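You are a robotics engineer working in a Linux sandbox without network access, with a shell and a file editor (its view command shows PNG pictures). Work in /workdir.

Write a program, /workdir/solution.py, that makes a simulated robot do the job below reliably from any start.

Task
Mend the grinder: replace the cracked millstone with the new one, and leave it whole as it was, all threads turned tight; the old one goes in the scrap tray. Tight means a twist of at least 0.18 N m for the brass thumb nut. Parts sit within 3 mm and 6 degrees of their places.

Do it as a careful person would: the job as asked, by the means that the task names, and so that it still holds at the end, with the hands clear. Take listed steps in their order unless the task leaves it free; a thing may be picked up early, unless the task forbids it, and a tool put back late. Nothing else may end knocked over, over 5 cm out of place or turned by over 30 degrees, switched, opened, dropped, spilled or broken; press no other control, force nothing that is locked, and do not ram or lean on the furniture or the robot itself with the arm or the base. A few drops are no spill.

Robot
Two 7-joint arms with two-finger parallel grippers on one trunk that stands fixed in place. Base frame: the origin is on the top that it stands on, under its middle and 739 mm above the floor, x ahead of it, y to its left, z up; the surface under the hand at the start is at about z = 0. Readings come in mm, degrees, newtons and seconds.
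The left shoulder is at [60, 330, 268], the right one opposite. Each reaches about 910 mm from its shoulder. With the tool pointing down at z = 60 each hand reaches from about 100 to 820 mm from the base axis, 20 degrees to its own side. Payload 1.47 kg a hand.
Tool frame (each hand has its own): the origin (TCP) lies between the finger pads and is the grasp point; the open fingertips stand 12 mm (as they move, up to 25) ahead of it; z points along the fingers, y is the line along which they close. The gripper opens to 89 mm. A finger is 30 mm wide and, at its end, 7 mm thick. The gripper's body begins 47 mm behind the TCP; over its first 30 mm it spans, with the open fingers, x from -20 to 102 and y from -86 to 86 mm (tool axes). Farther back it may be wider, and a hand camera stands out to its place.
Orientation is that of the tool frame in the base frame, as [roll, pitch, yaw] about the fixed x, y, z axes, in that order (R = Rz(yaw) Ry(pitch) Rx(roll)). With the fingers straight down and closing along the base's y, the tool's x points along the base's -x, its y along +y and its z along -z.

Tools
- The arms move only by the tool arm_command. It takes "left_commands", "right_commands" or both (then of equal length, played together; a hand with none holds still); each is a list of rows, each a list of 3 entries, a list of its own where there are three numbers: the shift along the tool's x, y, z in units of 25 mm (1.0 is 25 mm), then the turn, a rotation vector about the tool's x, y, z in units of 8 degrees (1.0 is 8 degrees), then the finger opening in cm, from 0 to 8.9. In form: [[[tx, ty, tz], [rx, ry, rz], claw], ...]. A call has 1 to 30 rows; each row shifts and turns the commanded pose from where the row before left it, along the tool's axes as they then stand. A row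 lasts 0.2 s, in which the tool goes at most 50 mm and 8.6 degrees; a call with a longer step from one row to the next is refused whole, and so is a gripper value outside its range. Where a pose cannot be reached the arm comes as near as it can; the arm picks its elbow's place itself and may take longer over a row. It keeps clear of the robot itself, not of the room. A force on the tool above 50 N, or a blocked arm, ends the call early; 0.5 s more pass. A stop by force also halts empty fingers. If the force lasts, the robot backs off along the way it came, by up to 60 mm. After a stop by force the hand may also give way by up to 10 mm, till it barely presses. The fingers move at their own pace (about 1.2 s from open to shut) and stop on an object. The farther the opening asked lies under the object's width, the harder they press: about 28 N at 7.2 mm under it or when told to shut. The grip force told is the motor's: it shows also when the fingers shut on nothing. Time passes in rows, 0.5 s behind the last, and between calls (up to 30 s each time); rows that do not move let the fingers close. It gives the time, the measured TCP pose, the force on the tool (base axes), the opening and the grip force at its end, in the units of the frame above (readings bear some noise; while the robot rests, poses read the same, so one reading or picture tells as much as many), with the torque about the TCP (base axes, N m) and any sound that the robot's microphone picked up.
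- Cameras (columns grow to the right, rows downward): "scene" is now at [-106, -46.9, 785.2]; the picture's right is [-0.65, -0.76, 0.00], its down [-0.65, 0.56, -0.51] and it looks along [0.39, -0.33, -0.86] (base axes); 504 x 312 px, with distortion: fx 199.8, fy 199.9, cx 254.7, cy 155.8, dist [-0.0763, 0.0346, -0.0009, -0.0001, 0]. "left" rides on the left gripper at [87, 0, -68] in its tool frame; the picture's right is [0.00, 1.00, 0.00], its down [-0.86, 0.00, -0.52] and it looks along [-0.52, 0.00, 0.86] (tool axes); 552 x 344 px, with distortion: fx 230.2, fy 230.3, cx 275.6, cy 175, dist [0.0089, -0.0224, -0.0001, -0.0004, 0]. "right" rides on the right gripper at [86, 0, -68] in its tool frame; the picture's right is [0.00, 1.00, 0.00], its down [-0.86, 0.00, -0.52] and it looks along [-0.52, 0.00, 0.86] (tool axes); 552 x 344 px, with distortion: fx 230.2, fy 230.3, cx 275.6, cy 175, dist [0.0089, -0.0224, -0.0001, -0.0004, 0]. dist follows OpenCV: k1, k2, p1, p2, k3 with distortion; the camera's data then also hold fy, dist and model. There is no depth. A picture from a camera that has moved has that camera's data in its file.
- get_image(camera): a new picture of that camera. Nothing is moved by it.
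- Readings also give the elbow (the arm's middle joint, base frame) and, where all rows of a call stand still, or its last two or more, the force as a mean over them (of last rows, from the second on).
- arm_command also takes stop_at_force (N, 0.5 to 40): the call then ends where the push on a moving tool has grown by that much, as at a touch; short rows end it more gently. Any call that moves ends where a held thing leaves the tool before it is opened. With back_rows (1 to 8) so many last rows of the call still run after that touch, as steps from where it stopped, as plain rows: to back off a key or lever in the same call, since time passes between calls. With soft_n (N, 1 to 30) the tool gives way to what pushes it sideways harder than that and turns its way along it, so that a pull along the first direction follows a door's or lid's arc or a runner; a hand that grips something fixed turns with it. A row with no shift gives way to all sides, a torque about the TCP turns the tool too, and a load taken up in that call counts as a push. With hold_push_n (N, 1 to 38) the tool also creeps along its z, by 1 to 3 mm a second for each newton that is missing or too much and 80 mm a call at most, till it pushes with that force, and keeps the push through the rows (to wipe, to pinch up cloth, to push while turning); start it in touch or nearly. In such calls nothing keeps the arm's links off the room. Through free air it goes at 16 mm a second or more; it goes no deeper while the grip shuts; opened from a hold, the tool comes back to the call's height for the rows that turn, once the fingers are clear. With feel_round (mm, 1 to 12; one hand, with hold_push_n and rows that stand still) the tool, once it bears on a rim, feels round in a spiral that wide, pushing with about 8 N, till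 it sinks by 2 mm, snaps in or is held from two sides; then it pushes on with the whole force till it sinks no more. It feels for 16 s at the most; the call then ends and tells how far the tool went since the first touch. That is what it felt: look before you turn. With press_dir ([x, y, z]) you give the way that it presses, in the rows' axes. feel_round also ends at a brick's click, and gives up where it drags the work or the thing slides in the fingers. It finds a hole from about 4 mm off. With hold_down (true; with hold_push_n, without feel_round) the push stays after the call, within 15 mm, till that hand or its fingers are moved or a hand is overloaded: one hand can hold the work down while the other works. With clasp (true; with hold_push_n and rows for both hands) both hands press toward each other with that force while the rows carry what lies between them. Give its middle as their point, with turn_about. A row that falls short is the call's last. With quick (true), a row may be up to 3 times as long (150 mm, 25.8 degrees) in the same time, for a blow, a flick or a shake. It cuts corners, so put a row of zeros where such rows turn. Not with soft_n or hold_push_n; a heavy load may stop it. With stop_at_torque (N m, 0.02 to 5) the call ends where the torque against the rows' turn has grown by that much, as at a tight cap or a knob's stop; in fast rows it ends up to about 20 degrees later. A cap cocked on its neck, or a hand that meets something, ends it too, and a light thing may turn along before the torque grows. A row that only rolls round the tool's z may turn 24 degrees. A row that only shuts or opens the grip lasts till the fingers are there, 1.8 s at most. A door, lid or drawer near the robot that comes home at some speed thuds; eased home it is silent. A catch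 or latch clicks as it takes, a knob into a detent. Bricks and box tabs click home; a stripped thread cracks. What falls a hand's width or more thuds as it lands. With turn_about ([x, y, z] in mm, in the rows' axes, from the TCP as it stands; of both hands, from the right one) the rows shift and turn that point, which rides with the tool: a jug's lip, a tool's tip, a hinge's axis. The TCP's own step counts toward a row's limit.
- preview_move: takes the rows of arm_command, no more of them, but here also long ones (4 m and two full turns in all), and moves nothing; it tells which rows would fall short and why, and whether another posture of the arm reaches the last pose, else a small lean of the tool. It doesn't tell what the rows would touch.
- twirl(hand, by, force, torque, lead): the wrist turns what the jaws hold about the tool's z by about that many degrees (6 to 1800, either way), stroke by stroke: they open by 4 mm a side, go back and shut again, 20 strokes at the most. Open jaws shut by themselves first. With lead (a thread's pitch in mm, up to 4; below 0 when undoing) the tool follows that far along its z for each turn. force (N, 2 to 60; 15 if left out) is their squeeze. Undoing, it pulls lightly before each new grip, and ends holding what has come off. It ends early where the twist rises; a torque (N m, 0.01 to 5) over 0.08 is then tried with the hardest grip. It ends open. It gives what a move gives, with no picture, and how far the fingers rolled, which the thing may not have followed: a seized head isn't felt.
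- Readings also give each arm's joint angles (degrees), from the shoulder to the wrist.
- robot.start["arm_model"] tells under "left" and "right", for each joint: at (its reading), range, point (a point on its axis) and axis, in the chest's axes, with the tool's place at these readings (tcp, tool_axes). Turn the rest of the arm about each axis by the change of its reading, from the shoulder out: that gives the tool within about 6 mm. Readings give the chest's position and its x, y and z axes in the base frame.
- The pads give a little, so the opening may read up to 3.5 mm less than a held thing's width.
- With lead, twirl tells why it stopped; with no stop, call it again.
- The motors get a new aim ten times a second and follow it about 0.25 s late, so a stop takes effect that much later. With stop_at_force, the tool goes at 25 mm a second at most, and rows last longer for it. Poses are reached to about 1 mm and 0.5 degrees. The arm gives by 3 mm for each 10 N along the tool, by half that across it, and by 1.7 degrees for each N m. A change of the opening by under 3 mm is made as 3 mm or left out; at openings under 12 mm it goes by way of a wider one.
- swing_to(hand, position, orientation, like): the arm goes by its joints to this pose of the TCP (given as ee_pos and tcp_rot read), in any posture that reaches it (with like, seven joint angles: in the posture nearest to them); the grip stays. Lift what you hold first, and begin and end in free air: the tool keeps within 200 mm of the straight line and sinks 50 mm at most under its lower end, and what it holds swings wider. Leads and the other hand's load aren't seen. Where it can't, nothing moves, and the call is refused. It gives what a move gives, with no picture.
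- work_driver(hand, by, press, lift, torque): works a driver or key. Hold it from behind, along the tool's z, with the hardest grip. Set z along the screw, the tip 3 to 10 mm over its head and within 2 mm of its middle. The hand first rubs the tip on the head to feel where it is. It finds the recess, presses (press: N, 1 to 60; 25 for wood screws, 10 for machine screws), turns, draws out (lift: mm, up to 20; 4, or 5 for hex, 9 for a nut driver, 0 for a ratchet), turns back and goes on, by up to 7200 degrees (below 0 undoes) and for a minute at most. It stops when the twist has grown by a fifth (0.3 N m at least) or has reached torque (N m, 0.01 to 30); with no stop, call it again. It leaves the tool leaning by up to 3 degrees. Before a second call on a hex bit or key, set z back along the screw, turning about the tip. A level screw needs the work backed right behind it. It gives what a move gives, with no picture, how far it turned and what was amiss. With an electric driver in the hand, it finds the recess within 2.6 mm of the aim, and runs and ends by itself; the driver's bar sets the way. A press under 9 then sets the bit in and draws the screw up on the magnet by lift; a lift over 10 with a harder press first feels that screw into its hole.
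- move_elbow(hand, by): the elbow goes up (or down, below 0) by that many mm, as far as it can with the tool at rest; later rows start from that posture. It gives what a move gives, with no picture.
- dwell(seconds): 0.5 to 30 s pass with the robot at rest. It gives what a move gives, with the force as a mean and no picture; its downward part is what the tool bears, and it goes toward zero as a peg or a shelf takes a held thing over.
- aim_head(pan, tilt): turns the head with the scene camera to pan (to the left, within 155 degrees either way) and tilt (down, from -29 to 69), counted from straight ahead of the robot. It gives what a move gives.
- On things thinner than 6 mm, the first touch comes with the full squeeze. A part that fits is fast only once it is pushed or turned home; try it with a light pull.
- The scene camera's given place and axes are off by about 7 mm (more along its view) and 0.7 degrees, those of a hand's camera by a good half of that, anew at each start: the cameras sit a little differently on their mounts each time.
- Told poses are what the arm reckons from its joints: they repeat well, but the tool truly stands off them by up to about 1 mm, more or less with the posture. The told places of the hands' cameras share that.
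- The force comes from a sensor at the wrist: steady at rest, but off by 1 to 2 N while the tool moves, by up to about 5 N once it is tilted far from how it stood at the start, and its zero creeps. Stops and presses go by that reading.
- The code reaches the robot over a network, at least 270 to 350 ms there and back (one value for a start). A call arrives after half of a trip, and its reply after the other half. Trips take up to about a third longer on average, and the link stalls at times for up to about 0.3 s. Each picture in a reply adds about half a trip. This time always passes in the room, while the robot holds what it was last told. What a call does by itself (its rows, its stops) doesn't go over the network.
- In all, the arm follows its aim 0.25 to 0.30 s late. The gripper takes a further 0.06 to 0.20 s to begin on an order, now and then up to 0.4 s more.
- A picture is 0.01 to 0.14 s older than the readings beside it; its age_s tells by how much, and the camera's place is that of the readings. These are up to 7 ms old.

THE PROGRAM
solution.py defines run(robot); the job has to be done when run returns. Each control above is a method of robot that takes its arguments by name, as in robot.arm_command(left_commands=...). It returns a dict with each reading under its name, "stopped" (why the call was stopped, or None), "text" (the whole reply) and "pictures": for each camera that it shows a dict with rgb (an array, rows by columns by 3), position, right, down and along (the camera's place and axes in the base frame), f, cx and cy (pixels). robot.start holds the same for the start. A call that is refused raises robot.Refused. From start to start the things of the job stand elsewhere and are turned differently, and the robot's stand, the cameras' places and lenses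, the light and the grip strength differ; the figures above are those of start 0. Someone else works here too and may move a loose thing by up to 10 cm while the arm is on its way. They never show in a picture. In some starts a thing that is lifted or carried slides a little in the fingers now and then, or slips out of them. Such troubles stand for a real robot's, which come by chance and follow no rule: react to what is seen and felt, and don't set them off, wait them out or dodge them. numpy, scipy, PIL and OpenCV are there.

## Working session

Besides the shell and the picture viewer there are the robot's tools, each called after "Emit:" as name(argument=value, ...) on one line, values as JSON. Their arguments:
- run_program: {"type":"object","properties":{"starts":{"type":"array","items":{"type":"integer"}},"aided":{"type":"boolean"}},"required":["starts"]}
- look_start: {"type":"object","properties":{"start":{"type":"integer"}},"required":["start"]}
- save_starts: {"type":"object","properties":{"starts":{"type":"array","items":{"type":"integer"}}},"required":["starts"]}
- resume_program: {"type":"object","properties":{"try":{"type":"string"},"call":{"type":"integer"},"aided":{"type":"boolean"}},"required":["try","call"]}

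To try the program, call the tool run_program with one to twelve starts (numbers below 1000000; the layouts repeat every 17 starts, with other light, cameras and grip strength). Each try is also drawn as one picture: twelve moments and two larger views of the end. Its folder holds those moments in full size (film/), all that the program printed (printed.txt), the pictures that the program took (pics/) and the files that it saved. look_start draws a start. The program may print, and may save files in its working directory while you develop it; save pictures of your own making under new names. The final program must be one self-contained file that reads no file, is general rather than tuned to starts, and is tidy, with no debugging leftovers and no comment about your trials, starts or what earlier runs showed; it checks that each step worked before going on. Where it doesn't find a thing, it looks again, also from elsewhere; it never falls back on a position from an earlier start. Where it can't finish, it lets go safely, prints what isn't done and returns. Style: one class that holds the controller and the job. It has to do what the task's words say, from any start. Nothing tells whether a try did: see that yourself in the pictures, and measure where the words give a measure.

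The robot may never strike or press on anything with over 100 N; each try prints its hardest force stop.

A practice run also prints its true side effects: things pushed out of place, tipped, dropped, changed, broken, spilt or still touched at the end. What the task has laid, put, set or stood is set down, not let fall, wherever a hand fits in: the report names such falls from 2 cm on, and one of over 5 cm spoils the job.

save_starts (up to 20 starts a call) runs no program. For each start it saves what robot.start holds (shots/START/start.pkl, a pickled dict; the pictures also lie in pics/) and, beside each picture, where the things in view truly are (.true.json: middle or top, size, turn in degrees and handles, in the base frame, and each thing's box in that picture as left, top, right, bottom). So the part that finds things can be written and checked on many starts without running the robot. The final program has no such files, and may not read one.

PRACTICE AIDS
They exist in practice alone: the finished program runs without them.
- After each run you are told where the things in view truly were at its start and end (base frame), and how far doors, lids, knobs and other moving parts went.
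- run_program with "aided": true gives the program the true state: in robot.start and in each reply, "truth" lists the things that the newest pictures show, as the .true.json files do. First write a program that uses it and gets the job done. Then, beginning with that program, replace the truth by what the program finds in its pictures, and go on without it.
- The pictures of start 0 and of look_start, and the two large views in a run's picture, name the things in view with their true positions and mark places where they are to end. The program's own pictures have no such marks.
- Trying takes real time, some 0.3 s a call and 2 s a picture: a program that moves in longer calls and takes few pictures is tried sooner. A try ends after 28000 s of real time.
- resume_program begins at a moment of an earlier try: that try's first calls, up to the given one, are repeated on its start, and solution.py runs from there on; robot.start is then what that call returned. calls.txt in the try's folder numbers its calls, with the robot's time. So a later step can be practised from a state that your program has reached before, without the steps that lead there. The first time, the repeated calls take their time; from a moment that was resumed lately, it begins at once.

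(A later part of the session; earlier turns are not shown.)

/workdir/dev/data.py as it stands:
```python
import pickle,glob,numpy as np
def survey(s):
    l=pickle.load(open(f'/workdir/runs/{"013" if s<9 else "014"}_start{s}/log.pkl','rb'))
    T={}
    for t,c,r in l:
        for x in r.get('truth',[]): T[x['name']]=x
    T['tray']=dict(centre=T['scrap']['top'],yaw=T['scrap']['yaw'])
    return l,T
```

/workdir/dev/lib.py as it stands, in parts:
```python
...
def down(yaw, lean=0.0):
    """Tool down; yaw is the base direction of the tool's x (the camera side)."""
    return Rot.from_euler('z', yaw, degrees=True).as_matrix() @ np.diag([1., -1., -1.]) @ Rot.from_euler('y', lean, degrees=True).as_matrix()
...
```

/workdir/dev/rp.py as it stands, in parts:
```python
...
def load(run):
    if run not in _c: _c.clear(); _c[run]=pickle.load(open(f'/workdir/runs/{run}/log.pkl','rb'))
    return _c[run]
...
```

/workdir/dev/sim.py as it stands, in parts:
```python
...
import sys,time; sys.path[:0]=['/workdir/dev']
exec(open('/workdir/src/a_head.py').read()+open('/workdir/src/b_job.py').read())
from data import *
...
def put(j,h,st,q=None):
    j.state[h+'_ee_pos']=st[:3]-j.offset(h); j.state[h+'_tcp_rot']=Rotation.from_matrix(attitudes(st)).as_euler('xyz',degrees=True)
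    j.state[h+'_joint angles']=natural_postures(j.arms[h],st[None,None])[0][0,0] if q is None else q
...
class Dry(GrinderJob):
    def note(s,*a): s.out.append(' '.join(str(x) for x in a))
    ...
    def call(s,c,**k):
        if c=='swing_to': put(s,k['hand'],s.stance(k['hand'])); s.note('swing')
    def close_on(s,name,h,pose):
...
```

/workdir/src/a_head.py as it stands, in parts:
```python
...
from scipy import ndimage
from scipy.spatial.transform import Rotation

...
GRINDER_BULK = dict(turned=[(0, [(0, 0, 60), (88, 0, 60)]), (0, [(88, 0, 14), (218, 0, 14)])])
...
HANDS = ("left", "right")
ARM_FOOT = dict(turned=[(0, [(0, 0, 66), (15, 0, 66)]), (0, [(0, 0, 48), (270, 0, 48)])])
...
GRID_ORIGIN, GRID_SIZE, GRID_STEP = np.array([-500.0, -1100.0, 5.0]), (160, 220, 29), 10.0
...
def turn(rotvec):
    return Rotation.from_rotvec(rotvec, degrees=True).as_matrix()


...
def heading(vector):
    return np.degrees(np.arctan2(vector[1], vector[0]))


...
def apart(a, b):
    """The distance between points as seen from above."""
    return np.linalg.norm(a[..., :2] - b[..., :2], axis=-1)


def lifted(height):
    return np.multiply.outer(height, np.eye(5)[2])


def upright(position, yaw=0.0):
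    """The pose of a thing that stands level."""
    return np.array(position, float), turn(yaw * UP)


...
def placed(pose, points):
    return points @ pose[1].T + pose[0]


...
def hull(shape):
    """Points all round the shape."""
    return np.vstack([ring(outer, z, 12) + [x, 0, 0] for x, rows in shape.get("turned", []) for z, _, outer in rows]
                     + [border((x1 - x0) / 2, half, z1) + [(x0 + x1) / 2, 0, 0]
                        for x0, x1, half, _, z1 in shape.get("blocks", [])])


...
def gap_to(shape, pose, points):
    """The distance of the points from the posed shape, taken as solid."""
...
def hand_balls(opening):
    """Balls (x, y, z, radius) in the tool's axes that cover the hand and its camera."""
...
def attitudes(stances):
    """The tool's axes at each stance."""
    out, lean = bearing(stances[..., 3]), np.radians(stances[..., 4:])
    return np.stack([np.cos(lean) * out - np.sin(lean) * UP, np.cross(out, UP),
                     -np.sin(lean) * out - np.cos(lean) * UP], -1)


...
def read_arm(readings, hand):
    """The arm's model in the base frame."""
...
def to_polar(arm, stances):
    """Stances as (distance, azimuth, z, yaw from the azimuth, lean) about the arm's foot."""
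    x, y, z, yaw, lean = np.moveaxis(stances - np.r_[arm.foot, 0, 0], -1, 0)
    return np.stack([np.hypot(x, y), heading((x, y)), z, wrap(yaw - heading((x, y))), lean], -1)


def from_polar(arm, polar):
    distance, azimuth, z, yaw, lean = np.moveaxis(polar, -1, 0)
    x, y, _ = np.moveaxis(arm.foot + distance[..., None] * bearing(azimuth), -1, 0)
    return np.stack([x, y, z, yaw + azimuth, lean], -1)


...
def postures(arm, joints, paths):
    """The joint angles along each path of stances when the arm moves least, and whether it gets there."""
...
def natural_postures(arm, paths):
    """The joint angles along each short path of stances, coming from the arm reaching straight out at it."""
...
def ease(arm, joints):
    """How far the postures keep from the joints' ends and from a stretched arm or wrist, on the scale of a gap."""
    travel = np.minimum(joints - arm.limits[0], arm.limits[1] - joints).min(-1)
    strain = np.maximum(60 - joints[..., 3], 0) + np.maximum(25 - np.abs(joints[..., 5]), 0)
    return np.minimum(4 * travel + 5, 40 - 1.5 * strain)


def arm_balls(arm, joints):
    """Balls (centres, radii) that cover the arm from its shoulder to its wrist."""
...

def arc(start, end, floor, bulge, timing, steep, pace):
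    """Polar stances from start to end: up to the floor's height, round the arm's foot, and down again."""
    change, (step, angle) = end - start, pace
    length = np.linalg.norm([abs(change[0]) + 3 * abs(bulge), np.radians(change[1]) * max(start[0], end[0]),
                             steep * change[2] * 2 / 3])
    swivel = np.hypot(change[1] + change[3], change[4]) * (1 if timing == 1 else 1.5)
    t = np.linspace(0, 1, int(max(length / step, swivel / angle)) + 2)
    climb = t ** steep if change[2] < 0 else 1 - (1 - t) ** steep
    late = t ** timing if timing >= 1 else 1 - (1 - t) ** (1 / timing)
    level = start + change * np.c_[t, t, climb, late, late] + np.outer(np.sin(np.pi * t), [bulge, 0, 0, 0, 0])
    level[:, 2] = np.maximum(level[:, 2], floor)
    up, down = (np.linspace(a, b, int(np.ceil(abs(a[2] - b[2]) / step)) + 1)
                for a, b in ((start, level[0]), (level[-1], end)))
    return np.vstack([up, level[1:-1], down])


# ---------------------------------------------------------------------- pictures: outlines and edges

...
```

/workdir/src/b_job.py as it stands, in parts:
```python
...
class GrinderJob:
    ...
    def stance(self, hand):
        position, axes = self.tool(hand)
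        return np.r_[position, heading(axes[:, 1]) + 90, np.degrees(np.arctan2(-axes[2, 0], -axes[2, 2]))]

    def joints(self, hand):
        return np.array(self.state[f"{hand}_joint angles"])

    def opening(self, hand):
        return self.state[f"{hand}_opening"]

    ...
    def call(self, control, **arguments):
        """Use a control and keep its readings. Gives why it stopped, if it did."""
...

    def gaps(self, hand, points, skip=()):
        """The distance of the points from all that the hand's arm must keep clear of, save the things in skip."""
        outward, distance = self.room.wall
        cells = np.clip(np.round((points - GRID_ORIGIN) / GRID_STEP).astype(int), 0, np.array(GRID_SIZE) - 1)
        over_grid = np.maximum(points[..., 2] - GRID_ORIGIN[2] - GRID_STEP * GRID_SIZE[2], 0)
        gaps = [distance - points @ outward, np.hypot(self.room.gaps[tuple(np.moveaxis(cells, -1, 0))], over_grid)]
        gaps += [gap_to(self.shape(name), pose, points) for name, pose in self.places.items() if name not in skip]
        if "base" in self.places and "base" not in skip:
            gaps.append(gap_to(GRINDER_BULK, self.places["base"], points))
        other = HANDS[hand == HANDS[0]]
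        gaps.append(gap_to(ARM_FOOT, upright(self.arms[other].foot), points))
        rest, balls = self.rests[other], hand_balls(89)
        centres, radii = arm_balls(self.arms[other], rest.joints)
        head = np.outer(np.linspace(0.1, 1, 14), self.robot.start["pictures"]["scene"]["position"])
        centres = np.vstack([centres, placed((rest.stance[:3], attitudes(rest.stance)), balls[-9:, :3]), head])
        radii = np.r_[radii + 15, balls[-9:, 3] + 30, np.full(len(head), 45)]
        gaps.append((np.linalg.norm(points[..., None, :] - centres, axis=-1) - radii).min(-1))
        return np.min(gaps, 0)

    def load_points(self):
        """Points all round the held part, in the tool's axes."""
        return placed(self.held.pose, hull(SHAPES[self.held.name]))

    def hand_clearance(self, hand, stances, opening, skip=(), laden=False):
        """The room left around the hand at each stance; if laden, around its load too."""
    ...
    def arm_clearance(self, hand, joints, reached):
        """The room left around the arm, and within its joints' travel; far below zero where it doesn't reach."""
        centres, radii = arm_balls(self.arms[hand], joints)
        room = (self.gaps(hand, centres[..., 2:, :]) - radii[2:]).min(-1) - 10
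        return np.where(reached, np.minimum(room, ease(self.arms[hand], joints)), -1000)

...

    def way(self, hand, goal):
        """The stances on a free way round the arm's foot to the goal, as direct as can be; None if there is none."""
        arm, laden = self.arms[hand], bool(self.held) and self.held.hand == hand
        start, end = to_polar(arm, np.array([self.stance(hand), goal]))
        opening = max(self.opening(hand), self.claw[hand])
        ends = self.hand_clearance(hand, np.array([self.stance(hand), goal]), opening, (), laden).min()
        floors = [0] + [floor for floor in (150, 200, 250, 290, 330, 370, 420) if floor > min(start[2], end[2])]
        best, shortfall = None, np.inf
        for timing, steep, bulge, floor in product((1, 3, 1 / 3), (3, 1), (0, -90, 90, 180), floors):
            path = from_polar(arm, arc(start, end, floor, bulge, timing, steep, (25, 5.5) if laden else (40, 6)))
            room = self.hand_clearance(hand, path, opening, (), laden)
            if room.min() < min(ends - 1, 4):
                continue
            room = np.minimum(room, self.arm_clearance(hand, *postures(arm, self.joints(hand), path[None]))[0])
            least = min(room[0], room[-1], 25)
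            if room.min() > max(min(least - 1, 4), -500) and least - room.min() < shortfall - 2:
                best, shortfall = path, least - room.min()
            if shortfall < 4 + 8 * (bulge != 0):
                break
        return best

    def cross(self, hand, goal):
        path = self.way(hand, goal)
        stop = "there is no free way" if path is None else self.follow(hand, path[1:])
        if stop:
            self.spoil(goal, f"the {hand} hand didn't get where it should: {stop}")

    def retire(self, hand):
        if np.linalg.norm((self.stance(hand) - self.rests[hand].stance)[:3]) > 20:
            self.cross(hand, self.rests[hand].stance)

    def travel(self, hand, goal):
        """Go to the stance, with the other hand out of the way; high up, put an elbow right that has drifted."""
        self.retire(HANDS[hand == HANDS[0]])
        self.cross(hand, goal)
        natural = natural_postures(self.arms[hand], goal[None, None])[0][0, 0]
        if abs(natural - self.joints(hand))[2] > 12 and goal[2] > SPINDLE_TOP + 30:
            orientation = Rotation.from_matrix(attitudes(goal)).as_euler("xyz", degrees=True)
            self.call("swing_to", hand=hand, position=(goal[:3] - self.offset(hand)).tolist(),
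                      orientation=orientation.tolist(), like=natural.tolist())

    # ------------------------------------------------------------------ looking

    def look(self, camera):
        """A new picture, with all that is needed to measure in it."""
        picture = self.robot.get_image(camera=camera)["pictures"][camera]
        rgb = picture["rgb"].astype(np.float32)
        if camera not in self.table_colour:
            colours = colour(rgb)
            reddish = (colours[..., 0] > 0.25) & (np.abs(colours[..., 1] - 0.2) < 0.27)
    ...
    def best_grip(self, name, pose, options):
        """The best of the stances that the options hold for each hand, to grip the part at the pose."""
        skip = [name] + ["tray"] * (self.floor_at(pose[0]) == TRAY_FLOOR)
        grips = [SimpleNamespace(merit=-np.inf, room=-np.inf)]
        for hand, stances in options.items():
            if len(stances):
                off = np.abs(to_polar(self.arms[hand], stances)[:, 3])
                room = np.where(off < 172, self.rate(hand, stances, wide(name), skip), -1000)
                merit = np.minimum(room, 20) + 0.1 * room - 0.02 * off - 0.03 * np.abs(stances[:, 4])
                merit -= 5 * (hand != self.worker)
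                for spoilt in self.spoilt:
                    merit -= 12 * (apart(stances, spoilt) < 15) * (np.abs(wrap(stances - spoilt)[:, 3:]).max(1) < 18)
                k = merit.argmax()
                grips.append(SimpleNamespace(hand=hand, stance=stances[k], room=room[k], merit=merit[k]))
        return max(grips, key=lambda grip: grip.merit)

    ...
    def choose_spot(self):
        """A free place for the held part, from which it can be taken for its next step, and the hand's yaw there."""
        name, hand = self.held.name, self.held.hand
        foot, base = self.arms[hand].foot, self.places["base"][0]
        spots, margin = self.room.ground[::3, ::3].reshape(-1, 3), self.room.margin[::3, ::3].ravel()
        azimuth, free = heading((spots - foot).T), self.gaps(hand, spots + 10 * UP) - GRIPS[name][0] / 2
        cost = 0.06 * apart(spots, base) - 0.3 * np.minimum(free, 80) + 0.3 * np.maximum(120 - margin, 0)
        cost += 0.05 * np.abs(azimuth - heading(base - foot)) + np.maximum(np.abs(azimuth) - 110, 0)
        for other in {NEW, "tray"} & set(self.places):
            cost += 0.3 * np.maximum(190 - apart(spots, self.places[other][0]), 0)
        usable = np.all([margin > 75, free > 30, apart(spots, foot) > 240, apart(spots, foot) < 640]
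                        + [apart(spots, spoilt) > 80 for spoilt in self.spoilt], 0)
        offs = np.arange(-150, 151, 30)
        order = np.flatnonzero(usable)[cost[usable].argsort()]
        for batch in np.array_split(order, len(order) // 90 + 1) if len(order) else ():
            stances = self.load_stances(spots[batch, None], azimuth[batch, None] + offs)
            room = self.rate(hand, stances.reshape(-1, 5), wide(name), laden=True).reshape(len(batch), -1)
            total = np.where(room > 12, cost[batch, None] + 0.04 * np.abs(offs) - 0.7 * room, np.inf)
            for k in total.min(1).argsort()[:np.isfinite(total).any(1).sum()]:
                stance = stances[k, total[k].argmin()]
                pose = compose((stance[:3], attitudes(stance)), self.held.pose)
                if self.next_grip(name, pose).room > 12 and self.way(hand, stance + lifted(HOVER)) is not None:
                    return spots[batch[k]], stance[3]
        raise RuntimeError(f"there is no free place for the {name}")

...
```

```bash
cd /workdir && python - <<'E'
import pickle,glob
exec(open('src/a_head.py').read())
np.set_printoptions(precision=0,suppress=True,linewidth=200)
for s in (8,16,2):
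    L=pickle.load(open(f'runs/018_start{s}/log.pkl','rb'))['log']; st=dict(L[0][2]); arms={h:read_arm(st,h) for h in HANDS}; k0=0
    for n,(nm,k,r) in enumerate(L[1:],1):
        if isinstance(r,str) or nm=='get_image': continue
        if nm=='arm_command':
            h='left' if 'left_commands' in k else 'right'; q0=np.array(st[h+'_joint angles']); q1=np.array(r[h+'_joint angles'])
            if len(k)==1 and np.abs(q1-q0)[:6].max()>35 and not r['stopped'] and k0<13:
                p,R=np.array(st[h+'_ee_pos']),Rotation.from_euler('xyz',st[h+'_tcp_rot'],degrees=True).as_matrix(); P=[]
                for t,w,c in k[h+'_commands']: p=p+R@(np.array(t)*25); R=R@turn(np.array(w)*8); P.append(np.r_[p,heading(R[:,1])+90,np.degrees(np.arctan2(-R[2,0],-R[2,2]))])
                q=postures(arms[h],q0,np.array(P)[None])[0][0,-1]; nat=natural_postures(arms[h],np.array(P[-1:])[None])[0][0,0]
                print(s,n,h[0],'J3 from',q0[2].round(),'real',q1,'pred-real',q-q1,'nat J3',nat[2].round()); k0+=1
        if nm=='swing_to': print(s,n,'swing',np.array(st[k['hand']+'_joint angles']),'->',np.array(r[k['hand']+'_joint angles']),round(r['time_s']-st['time_s'],1)) if n>22 or n<10 else 0
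        st.update(r)
E
grep -h -i -A3 "move_elbow" runs/010_start1/*.txt | head -12 | cut -c1-300
```

```text
8 2 r J3 from 5.0 real [ 23. -41.  10.  97.  17.  93. -15.] pred-real [ 1. -0. -0.  0. -1. -1.  1.] nat J3 -0.0
8 6 l J3 from 5.0 real [-28. -62.  44. 135.  38.  97. -43.] pred-real [-0.  0. -0. -0.  0.  0. -0.] nat J3 -0.0
8 7 swing [-28. -62.  44. 135.  38.  97. -43.] -> [ 43. -37.   1. 138.   1.  78.  -1.] 2.5
8 29 l J3 from -11.0 real [ 16. -41.  23. 147.  15.  72.  75.] pred-real [-1. -1.  1.  0.  1.  0. -1.] nat J3 14.0
8 32 l J3 from 23.0 real [ 57. -39. -11. 148.  -8.  70. -78.] pred-real [ 0.  0. -0.  0. -0.  0.  1.] nat J3 -12.0
8 35 l J3 from -12.0 real [ 16. -41.  23. 148.  15.  72.  75.] pred-real [ 1.  0. -0.  0.  1. -0. -1.] nat J3 13.0
8 38 l J3 from 23.0 real [ 56. -38. -10. 148.  -6.  70. -79.] pred-real [ 1. -0. -1.  0. -1.  0.  2.] nat J3 -12.0
8 41 l J3 from -11.0 real [ 16. -41.  23. 147.  16.  72.  75.] pred-real [ 0. -0.  0.  0.  0. -0. -0.] nat J3 14.0
8 44 l J3 from 23.0 real [ 56. -38. -10. 148.  -6.  70. -79.] pred-real [ 1. -0. -1.  0. -1.  0.  1.] nat J3 -12.0
8 47 l J3 from -10.0 real [ 15. -42.  24. 147.  16.  72.  75.] pred-real [-1. -0.  1.  0.  1.  0. -1.] nat J3 13.0
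8 50 l J3 from 24.0 real [ 56. -38. -10. 148.  -6.  70. -80.] pred-real [ 1. -0. -1.  0. -1.  0.  2.] nat J3 -12.0
8 53 l J3 from -11.0 real [ 15. -42.  24. 147.  16.  73.  75.] pred-real [ 1.  0. -0. -0.  0. -0.  0.] nat J3 13.0
8 56 l J3 from 24.0 real [ 56. -38.  -9. 148.  -6.  70. -80.] pred-real [ 1. -0. -1.  0. -1.  0.  2.] nat J3 -12.0
8 59 l J3 from -11.0 real [ 15. -42.  24. 147.  16.  73.  75.] pred-real [ 0. -0. -0.  0.  0. -0.  0.] nat J3 14.0
8 107 swing [ 41. -38.   3. 142.   2.  76. -93.] -> [ 60. -39. -12. 142.  -8.  77. -82.] 1.5
8 264 swing [ 39. -38.   4. 142.   3.  76. -93.] -> [ 60. -39. -12. 142.  -7.  77. -82.] 1.4
16 1 l J3 from 31.0 real [-22. -39.  -0.  98.  -0.  90.   0.] pred-real [-1.  0.  0.  0.  1.  0. -0.] nat J3 -0.0
16 2 r J3 from 0.0 real [ 23. -40.   8.  98.  13.  92. -11.] pred-real [ 1.  0. -0. -0. -0. -0.  0.] nat J3 0.0
16 6 l J3 from -0.0 real [ 15. -66.  23. 147.  22.  96. -31.] pred-real [ 0.  0. -0. -0. -0.  0.  0.] nat J3 -0.0
16 7 swing [ 15. -66.  23. 147.  22.  96. -31.] -> [ 57. -58.   1. 149.   1.  90.  -1.] 1.9
16 22 l J3 from -1.0 real [ 26. -43. -15.  96. -28.  98.  24.] pred-real [-1. -0.  0.  1.  0. -1. -0.] nat J3 -0.0
16 23 r J3 from 8.0 real [39.  8. 43. 99. -6. 75.  4.] pred-real [-0. -0.  0.  0.  0.  0. -0.] nat J3 0.0
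16 24 swing [39.  8. 43. 99. -6. 75.  4.] -> [78.  6.  2. 99. -0. 75.  0.] 1.9
16 28 swing [ 78.   5.   2. 102.  -0.  73.   0.] -> [ 77.   5.   3. 102.  -0.  73. -14.] 2.8
16 30 swing [ 77.   5.   3. 102.  -0.  73. -14.] -> [ 75.   5.   5. 102.  -1.  73. -45.] 3.9
16 32 swing [ 75.   5.   5. 102.  -1.  73. -45.] -> [ 72.   5.   8. 102.  -1.  73. -87.] 5.0
16 34 swing [ 72.   5.   8. 102.  -1.  73. -87.] -> [ 74.   5.   6. 102.  -0.  72.  88.] 8.3
16 36 swing [ 74.   5.   6. 102.  -0.  72.  88.] -> [ 79.   5.   0. 102.   0.  73.   0.] 7.3
16 37 r J3 from 0.0 real [ 70.  34.  -2.  62.  23. 115.  37.] pred-real [ 1. -0. -1.  0.  1.  0. -1.] nat J3 -3.0
16 39 r J3 from -2.0 real [ 77.   6.   3. 100.  -0.  74.   0.] pred-real [ 1.  0. -1. -0. -0.  0. -0.] nat J3 0.0
16 124 swing [ 46.   7.  35. 102.  -4.  72.  -8.] -> [ 77.   6.   2. 102.  -0.  72. -11.] 1.7
16 131 r J3 from 4.0 real [ 53. -28. -19. 166. -14.  41. -20.] pred-real [-1.  0.  1.  0.  1.  0. -0.] nat J3 -5.0
16 138 r J3 from -18.0 real [ 68.  35.   1.  60.  22. 116.  38.] pred-real [-0.  0.  0. -1. -0.  0.  0.] nat J3 -3.0
16 148 r J3 from -17.0 real [ 21.   0. -32. 135.   0.  82.  -0.] pred-real [ 0. -0. -0.  0. -0.  0.  0.] nat J3 0.0
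16 155 r J3 from -31.0 real [ 33.   9. -12.  90.  10. 118.  14.] pred-real [ 3.  1. -3. -0.  0.  0. -1.] nat J3 -3.0
16 165 r J3 from 5.0 real [ 24.  32. -11.  58.  14. 128.  13.] pred-real [-0. -1.  1.  1. -0. -1.  0.] nat J3 -2.0
16 166 r J3 from -11.0 real [  3.  30. -22.  98.   8.  92.  -8.] pred-real [-0. -0.  0. -0. -0.  0.  0.] nat J3 0.0
16 239 swing [ 60.  35.  13.  66.  16. 110.  40.] -> [ 69.  35.  -1.  65.  22. 112.  36.] 1.3
2 1 l J3 from 11.0 real [ 10. -41.  12.  97.  20.  94. -17.] pred-real [ 0. -0. -0.  0.  0. -0. -0.] nat J3 0.0
2 2 r J3 from 19.0 real [ -5. -40.  -5.  98.  -8.  91.   7.] pred-real [-0. -0. -0.  0.  0. -0.  0.] nat J3 -0.0
2 6 r J3 from -5.0 real [ 28. -59.  17. 147.  15.  91. -20.] pred-real [-0. -0.  0.  0.  0.  0. -1.] nat J3 -0.0
2 7 swing [ 28. -59.  17. 147.  15.  91. -20.] -> [ 57. -56.   1. 148.   1.  88.  -1.] 1.7
2 20 r J3 from 2.0 real [ 54. -21.   4. 128.   1. 111.  -1.] pred-real [ 1. -0. -1.  0. -0. -0.  0.] nat J3 -0.0
2 22 r J3 from 4.0 real [ 54. -58.   2. 150.   2.  88.  -3.] pred-real [ 1.  0. -0. -0. -0.  0.  0.] nat J3 -0.0
2 26 r J3 from -3.0 real [ 25. -65.  23. 157.  20.  86.  61.] pred-real [ 0.  0. -0.  0. -0. -0. -0.] nat J3 12.0
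2 29 r J3 from 23.0 real [ 78. -62. -14. 158. -13.  83. -76.] pred-real [-0.  0.  0. -0.  0. -0. -0.] nat J3 -13.0
2 32 r J3 from -14.0 real [ 25. -65.  22. 157.  20.  86.  61.] pred-real [ 0.  0.  0.  0. -0. -0.  0.] nat J3 12.0
2 35 r J3 from 24.0 real [ 77. -61. -13. 158. -12.  83. -77.] pred-real [ 1.  0. -0. -0. -1.  0.  1.] nat J3 -13.0
2 38 r J3 from -13.0 real [ 24. -66.  24. 157.  21.  87.  60.] pred-real [ 1.  0. -1.  0. -1. -0.  0.] nat J3 12.0
2 41 r J3 from 24.0 real [ 76. -61. -13. 158. -12.  83. -77.] pred-real [-0.  0. -0.  0.  0. -0. -0.] nat J3 -13.0
2 44 r J3 from -13.0 real [ 23. -66.  24. 157.  21.  87.  59.] pred-real [ 1.  0. -0.  0. -0. -0.  0.] nat J3 12.0
2 47 r J3 from 24.0 real [ 76. -61. -13. 158. -11.  83. -77.] pred-real [-1.  0.  0.  0.  0. -0. -0.] nat J3 -13.0
2 157 swing [ 44. -21.  13. 133.   2. 106.  -4.] -> [ 56. -20.   2. 132.   0. 106.  -1.] 1.4
63 265.3 s move_elbow
64 268.0 s swing_to
65 269.5 s arm_command
66 269.9 s get_image
```

```bash
cd /workdir && python - <<'E'
s=open('src/a_head.py').read()
a=s.index('def arc(start'); b=s.index('# ---------------------------------------------------------------------- pictures: outlines')
s=s[:a]+'''def routes(start, end):
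    """Ways between two polar stances, each as five corners: up, on to a turning point, on again, and down."""
    low, found = min(start[2], end[2]), []
    floors = [start[2], end[2], (start[2] + end[2]) / 2, *(z for z in range(150, 480, 45) if z > low)]
    for floor, bulge, timing, early, late in product(floors, (0, -90, 90, -180, 180), (0.5, 0, 1), (0, 1), (0, 1)):
        middle = start + (end - start) * [0.5, 0.5, 0, timing, timing] + [bulge, 0, floor - start[2], 0, 0]
        found.append([start, start + lifted(early * max(floor - start[2], 0)), middle,
                      end + lifted(late * max(floor - end[2], 0)), end])
    return np.unique(found, axis=0)


def legs(ways, step, angle):
    """How many rows each leg of each way takes, if a row may go so far and turn so much."""
    distance, azimuth, z, yaw, lean = np.moveaxis(np.diff(ways, axis=-2), -1, 0)
    sweep = np.radians(azimuth) * np.maximum(ways[..., 1:, 0], ways[..., :-1, 0])
    length, swivel = np.linalg.norm([distance, sweep, z], axis=0), np.hypot(azimuth + yaw, lean)
    return np.maximum(length / step, swivel / angle) + 0.1 * length / step


def along(ways, counts):
    """The stances along each way, so many on each leg."""
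    return np.concatenate([ways[..., :1, :]] + [
        np.linspace(ways[..., k, :], ways[..., k + 1, :], int(np.ceil(count)) + 1, axis=-2)[..., 1:, :]
        for k, count in enumerate(counts)], -2)


'''+s[b:]
s=s.replace('''    """How far the postures keep from the joints' ends and from a stretched arm or wrist, on the scale of a gap."""
    travel = np.minimum(joints - arm.limits[0], arm.limits[1] - joints).min(-1)
    strain = np.maximum(60 - joints[..., 3], 0) + np.maximum(25 - np.abs(joints[..., 5]), 0)
''','''    """How far the postures keep from the joints' ends and from being stretched or twisted, on the scale of a gap."""
    travel = np.minimum(joints - arm.limits[0], arm.limits[1] - joints).min(-1)
    strain = np.maximum([np.abs(joints[..., 2]) - 55, 60 - joints[..., 3], 25 - np.abs(joints[..., 5])], 0).sum(0)
''')
open('src/a_head.py','w').write(s)
s=open('src/b_job.py').read()
a=s.index('    def way(self'); b=s.index('    def cross(self')
s=s[:a]+'''    def way(self, hand, goal):
        """The stances on a roomy and short way round the arm's foot to the goal; None if no way is free."""
        arm, laden = self.arms[hand], bool(self.held) and self.held.hand == hand
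        ways = routes(*to_polar(arm, np.array([self.stance(hand), goal])))
        rows = legs(ways, *((28, 6) if laden else (44, 6.5)))
        best, least = None, np.inf
        for batch in np.split(rows.sum(1).argsort(), [10, 40, 120, 240]):
            if not len(batch) or rows[batch[0]].sum() > least - 3:
                break
            paths = from_polar(arm, along(ways[batch], rows[batch].max(0)))
            room = np.minimum(self.hand_clearance(hand, paths, max(self.opening(hand), self.claw[hand]), (), laden),
                              self.arm_clearance(hand, *postures(arm, self.joints(hand), paths)))
            ends = [room[:, [k]] + 0.2 * np.linalg.norm((paths - paths[:, [k]])[..., :3], axis=-1) for k in (0, -1)]
            cost = rows[batch].sum(1) + 1.5 * (np.minimum(np.min(ends, 0), 28) - room).max(1) - np.minimum(room[:, -1], 0)
            cost[(room.min(1) < np.minimum(room[:, [0, -1]].min(1) - 1, 4)) | (room[:, -1] < -8)] = np.inf
            if cost.min() < least:
                best, least = batch[cost.argmin()], cost.min()
        return None if best is None else from_polar(arm, along(ways[best], rows[best]))

'''+s[b:]
a=s.index('    def travel(self'); b=s.index('    # ------------------------------------------------------------------ looking')
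s=s[:a]+'''    def travel(self, hand, goal):
        """Go to the stance, with the other hand out of the way, and raise an elbow that has drifted aside."""
        self.retire(HANDS[hand == HANDS[0]])
        self.cross(hand, goal)
        if abs(natural_postures(self.arms[hand], goal[None, None])[0][0, 0] - self.joints(hand))[2] > 15:
            self.call("move_elbow", hand=hand, by=200)

'''+s[b:]
s=s.replace('''        offs = np.arange(-150, 151, 30)
        order''','''        offs = np.arange(-165, 166, 15)
        swivel = np.abs(offs - to_polar(self.arms[hand], self.stance(hand))[3]) + np.abs(offs) / 2
        order''')
s=s.replace("cost[batch, None] + 0.04 * np.abs(offs) - 0.7 * room","cost[batch, None] + 0.05 * swivel - 0.7 * room")
s=s.replace("len(order) // 90 + 1","len(order) // 60 + 1")
s=s.replace('''                merit = np.minimum(room, 20) + 0.1 * room - 0.02 * off - 0.03 * np.abs(stances[:, 4])
                merit -= 5 * (hand != self.worker)
''','''                merit = np.minimum(room, 16) + 0.15 * room - 0.02 * off + 0.12 * np.minimum(stances[:, 4], 0)
                merit -= 5 * (hand != self.worker)
''')
open('src/b_job.py','w').write(s)
s=open('dev/sim.py').read()
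s=s.replace("if c=='swing_to': put(s,k['hand'],s.stance(k['hand'])); s.note('swing')","if c=='move_elbow': put(s,k['hand'],s.stance(k['hand'])); s.n+=10")
open('dev/sim.py','w').write(s)
E
cd dev && timeout 550 python sim.py
```

```text
0 OK right 0|set crac r 38 tray rows 1241 15s
1 OK left 30|set crac l 38 tray rows 1371 11s
2 OK right 0|set crac r 38 tray rows 1214 13sTraceback (most recent call last):
  File "/workdir/dev/sim.py", line 91, in <module>
    save([draw(*dry(s)) for s in [int(a) for a in sys.argv[1:]] or range(17)],4)
                ~~~^^^
  File "/workdir/dev/sim.py", line 87, in dry
    j.first=dict(j.places); j.map_room(V); j.run()
                                           ~~~~~^^
  File "<string>", line 1512, in run
  File "<string>", line 1493, in work
  File "/workdir/dev/sim.py", line 63, in advance
    try: GrinderJob.advance(s)
         ~~~~~~~~~~~~~~~~~~^^^
  File "<string>", line 1477, in advance
  File "<string>", line 1271, in take_off
  File "<string>", line 1259, in approach
  File "<string>", line 885, in travel
  File "<string>", line 874, in cross
  File "/workdir/dev/sim.py", line 31, in follow
    q,ok=postures(s.arms[h],s.joints(h),np.array(P[1:])[None]); put(s,h,P[-1],q[0,-1]); s.n+=len(P); s.state[h+'_opening']=s.claw[h] or s.opening(h)
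         ~~~~~~~~^^^^^^^^^^^^^^^^^^^^^^^^^^^^^^^^^^^^^^^^^^^^^
  File "<string>", line 350, in postures
    raise ValueError('need at least one array to stack')
ValueError: need at least one array to stack
```

```bash
cd /workdir && sed -i 's/self.follow(hand, path\[1:\])/self.follow(hand, path)/' src/b_job.py && cd dev && (timeout 550 python sim.py 3 4 5 6 7 8 9 > /tmp/a.txt 2>&1 & timeout 550 python sim.py 10 11 12 13 14 15 16 > /tmp/b.txt 2>&1; wait; cat /tmp/a.txt /tmp/b.txt)
```

```text
3 OK right 0|set crac r 38 tray rows 1367 20s
4 OK right 0|set crac r 38 tray rows 1304 14s
5 OK right 0|set crac r 38 tray|grip new  l 38.0 room 0|set new  l 38  rows 1510 25s
6 OK right 0|set crac r 38 tray|grip new  r 38.0 room 10 rows 1243 15s
7 OK right 0|set crac r 38 tray rows 1246 18s
8 OK left 0|set crac l 38 tray rows 1330 17s
9 OK right 0|set crac r 38 tray|grip new  r 19.0 room 12|set new  r 19  rows 1457 46s
10 OK right 0|set crac r 38 tray rows 1253 15s
11 OK left 30|set crac l 38 tray rows 1380 11sbash:  5156 Killed                     timeout 550 python sim.py 10 11 12 13 14 15 16 > /tmp/b.txt 2>&1
```

```bash
cd /workdir && free -g | head -2 && python - <<'E'
s=open('src/b_job.py').read()
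a=s.index('    def gaps(self'); b=s.index('    def load_points(self')
s=s[:a]+'''    def gaps(self, hand, points, skip=()):
        """The distance of the points from all that the hand's arm must keep clear of, save the things in skip."""
        flat, other = points.reshape(-1, 3), HANDS[hand == HANDS[0]]
        outward, distance = self.room.wall
        cells = np.clip(np.round((flat - GRID_ORIGIN) / GRID_STEP).astype(int), 0, np.array(GRID_SIZE) - 1)
        over_grid = np.maximum(flat[:, 2] - GRID_ORIGIN[2] - GRID_STEP * GRID_SIZE[2], 0)
        gaps = np.minimum(distance - flat @ outward, np.hypot(self.room.gaps[tuple(cells.T)], over_grid))
        rest, balls = self.rests[other], hand_balls(89)[-9:]
        centres, radii = arm_balls(self.arms[other], rest.joints)
        head = np.outer(np.linspace(0.1, 1, 14), self.robot.start["pictures"]["scene"]["position"])
        centres = np.vstack([centres, placed((rest.stance[:3], attitudes(rest.stance)), balls[:, :3]), head])
        gaps = np.minimum(gaps, (cdist(flat, centres) - np.r_[radii + 15, balls[:, 3] + 30, [45] * len(head)]).min(1))
        things = [(self.shape(name), pose) for name, pose in self.places.items() if name not in skip]
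        things += [(GRINDER_BULK, self.places[name]) for name in self.places.keys() & {"base"} if name not in skip]
        for shape, pose in [*things, (ARM_FOOT, upright(self.arms[other].foot))]:
            extent = hull(shape)
            near = (apart(flat, pose[0]) < extent[:, 0].max() + 110) & (flat[:, 2] < extent[:, 2].max() + 110)
            gaps[near] = np.minimum(gaps[near], gap_to(shape, pose, flat[near]))
        return gaps.reshape(points.shape[:-1])

'''+s[b:]
s=s.replace('''        for batch in np.split(rows.sum(1).argsort(), [10, 40, 120, 240]):
            if not len(batch) or rows[batch[0]].sum() > least - 3:
''','''        for batch in np.array_split(rows.sum(1).argsort(), len(ways) // 16):
            if rows[batch[0]].sum() > least - 3:
''')
s=s.replace('''            cost = rows[batch].sum(1) + 1.5 * (np.minimum(np.min(ends, 0), 28) - room).max(1) - np.minimum(room[:, -1], 0)
''','''            cost = rows[batch].sum(1) + 1.5 * (np.minimum(np.min(ends, 0), 28) - room).max(1)
            cost += np.maximum(15 - room[:, -1], 0)
''')
open('src/b_job.py','w').write(s)
s=open('src/a_head.py').read()
s=s.replace('from scipy.spatial.transform','from scipy.spatial.distance import cdist\nfrom scipy.spatial.transform')
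open('src/a_head.py','w').write(s)
E
cd dev && export OMP_NUM_THREADS=1 OPENBLAS_NUM_THREADS=1; (timeout 550 python sim.py 0 3 5 9 > /tmp/a.txt 2>&1 & timeout 550 python sim.py 12 13 14 15 16 > /tmp/b.txt 2>&1; wait; cat /tmp/a.txt /tmp/b.txt)
```

```text
               total        used        free      shared  buff/cache   available
Mem:               3           0           3           0           0           3
0 OK right 0|set crac r 38 tray rows 1268 6s
3 OK right 0|set crac r 38 tray rows 1422 8s
5 OK right 0|set crac r 38 tray|grip new  l 38.0 room 0|set new  l 38  rows 1499 15s
9 OK right 0|set crac r 38 tray|grip new  r 19.0 room 12|set new  r 19  rows 1439 17s
12 OK left 30|set crac l 38 tray rows 1401 14s
13 OK left 30|set crac l 38 tray rows 1405 5s
14 OK right 0|set crac r 38 tray rows 1339 5s
15 OK right 0|set crac r 38 tray rows 1252 7s
16 OK left 30|set crac l 38 tray rows 1444 5s
```

```bash
cd /workdir && ls && ls dev src runs && cat dev/build.sh && wc -l src/*.py dev/tail.py dev/sim.py
```

```text
bak
dev
pics
runs
shots
solution.py
src
start0
view
dev:
bias.py
bias2.py
bias3.py
build.sh
c1.py
data.py
e1.py
e2.py
e3.py
e4.py
e5.py
e6.py
e7.py
e8.py
e9.py
fake.py
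k1.py
kin.py
lay.py
lf.sh
lg.sh
lib.py
ml.py
mont.py
mounts.pkl
opt.py
ov.py
rect.py
replay.py
rp.py
sim.py
sl.py
st.py
t1.py
t10.py
t2.py
t3.py
t4.py
t5.py
t6.py
t7.py
t8.py
t9.py
tail.py
tr.py
w1.py

runs:
002_start1
003_start1
004_start1
005_start1
006_start1
007_start1
008_start1
009_start1
010_start1
011_start1
012_start1
013_start0
013_start1
013_start2
013_start3
013_start4
013_start5
013_start6
013_start7
013_start8
014_start10
014_start11
014_start12
014_start13
014_start14
014_start15
014_start16
014_start9
015_start1
015_start18
016_start0
016_start1
017_start0
017_start1
017_start12
017_start8
018_start0
018_start1
018_start12
018_start16
018_start2
018_start3
018_start6
018_start7
018_start8
018_start9

src:
a_head.py
b_job.py
#!/bin/bash
# build.sh [dev [try call]]   (env HOOK=file appends a dev hook)
cd /workdir
cat src/a_head.py src/b_job.py > solution.py
if [ "$1" = dev ]; then cat dev/tail.py $HOOK >> solution.py; [ -n "$2" ] && sed -i "s/^RESUME = None/RESUME = ('$2', $3)/" solution.py; fi
python -c "import ast;ast.parse(open('solution.py').read())"
  620 src/a_head.py
  907 src/b_job.py
  124 dev/tail.py
   91 dev/sim.py
 1742 total
```

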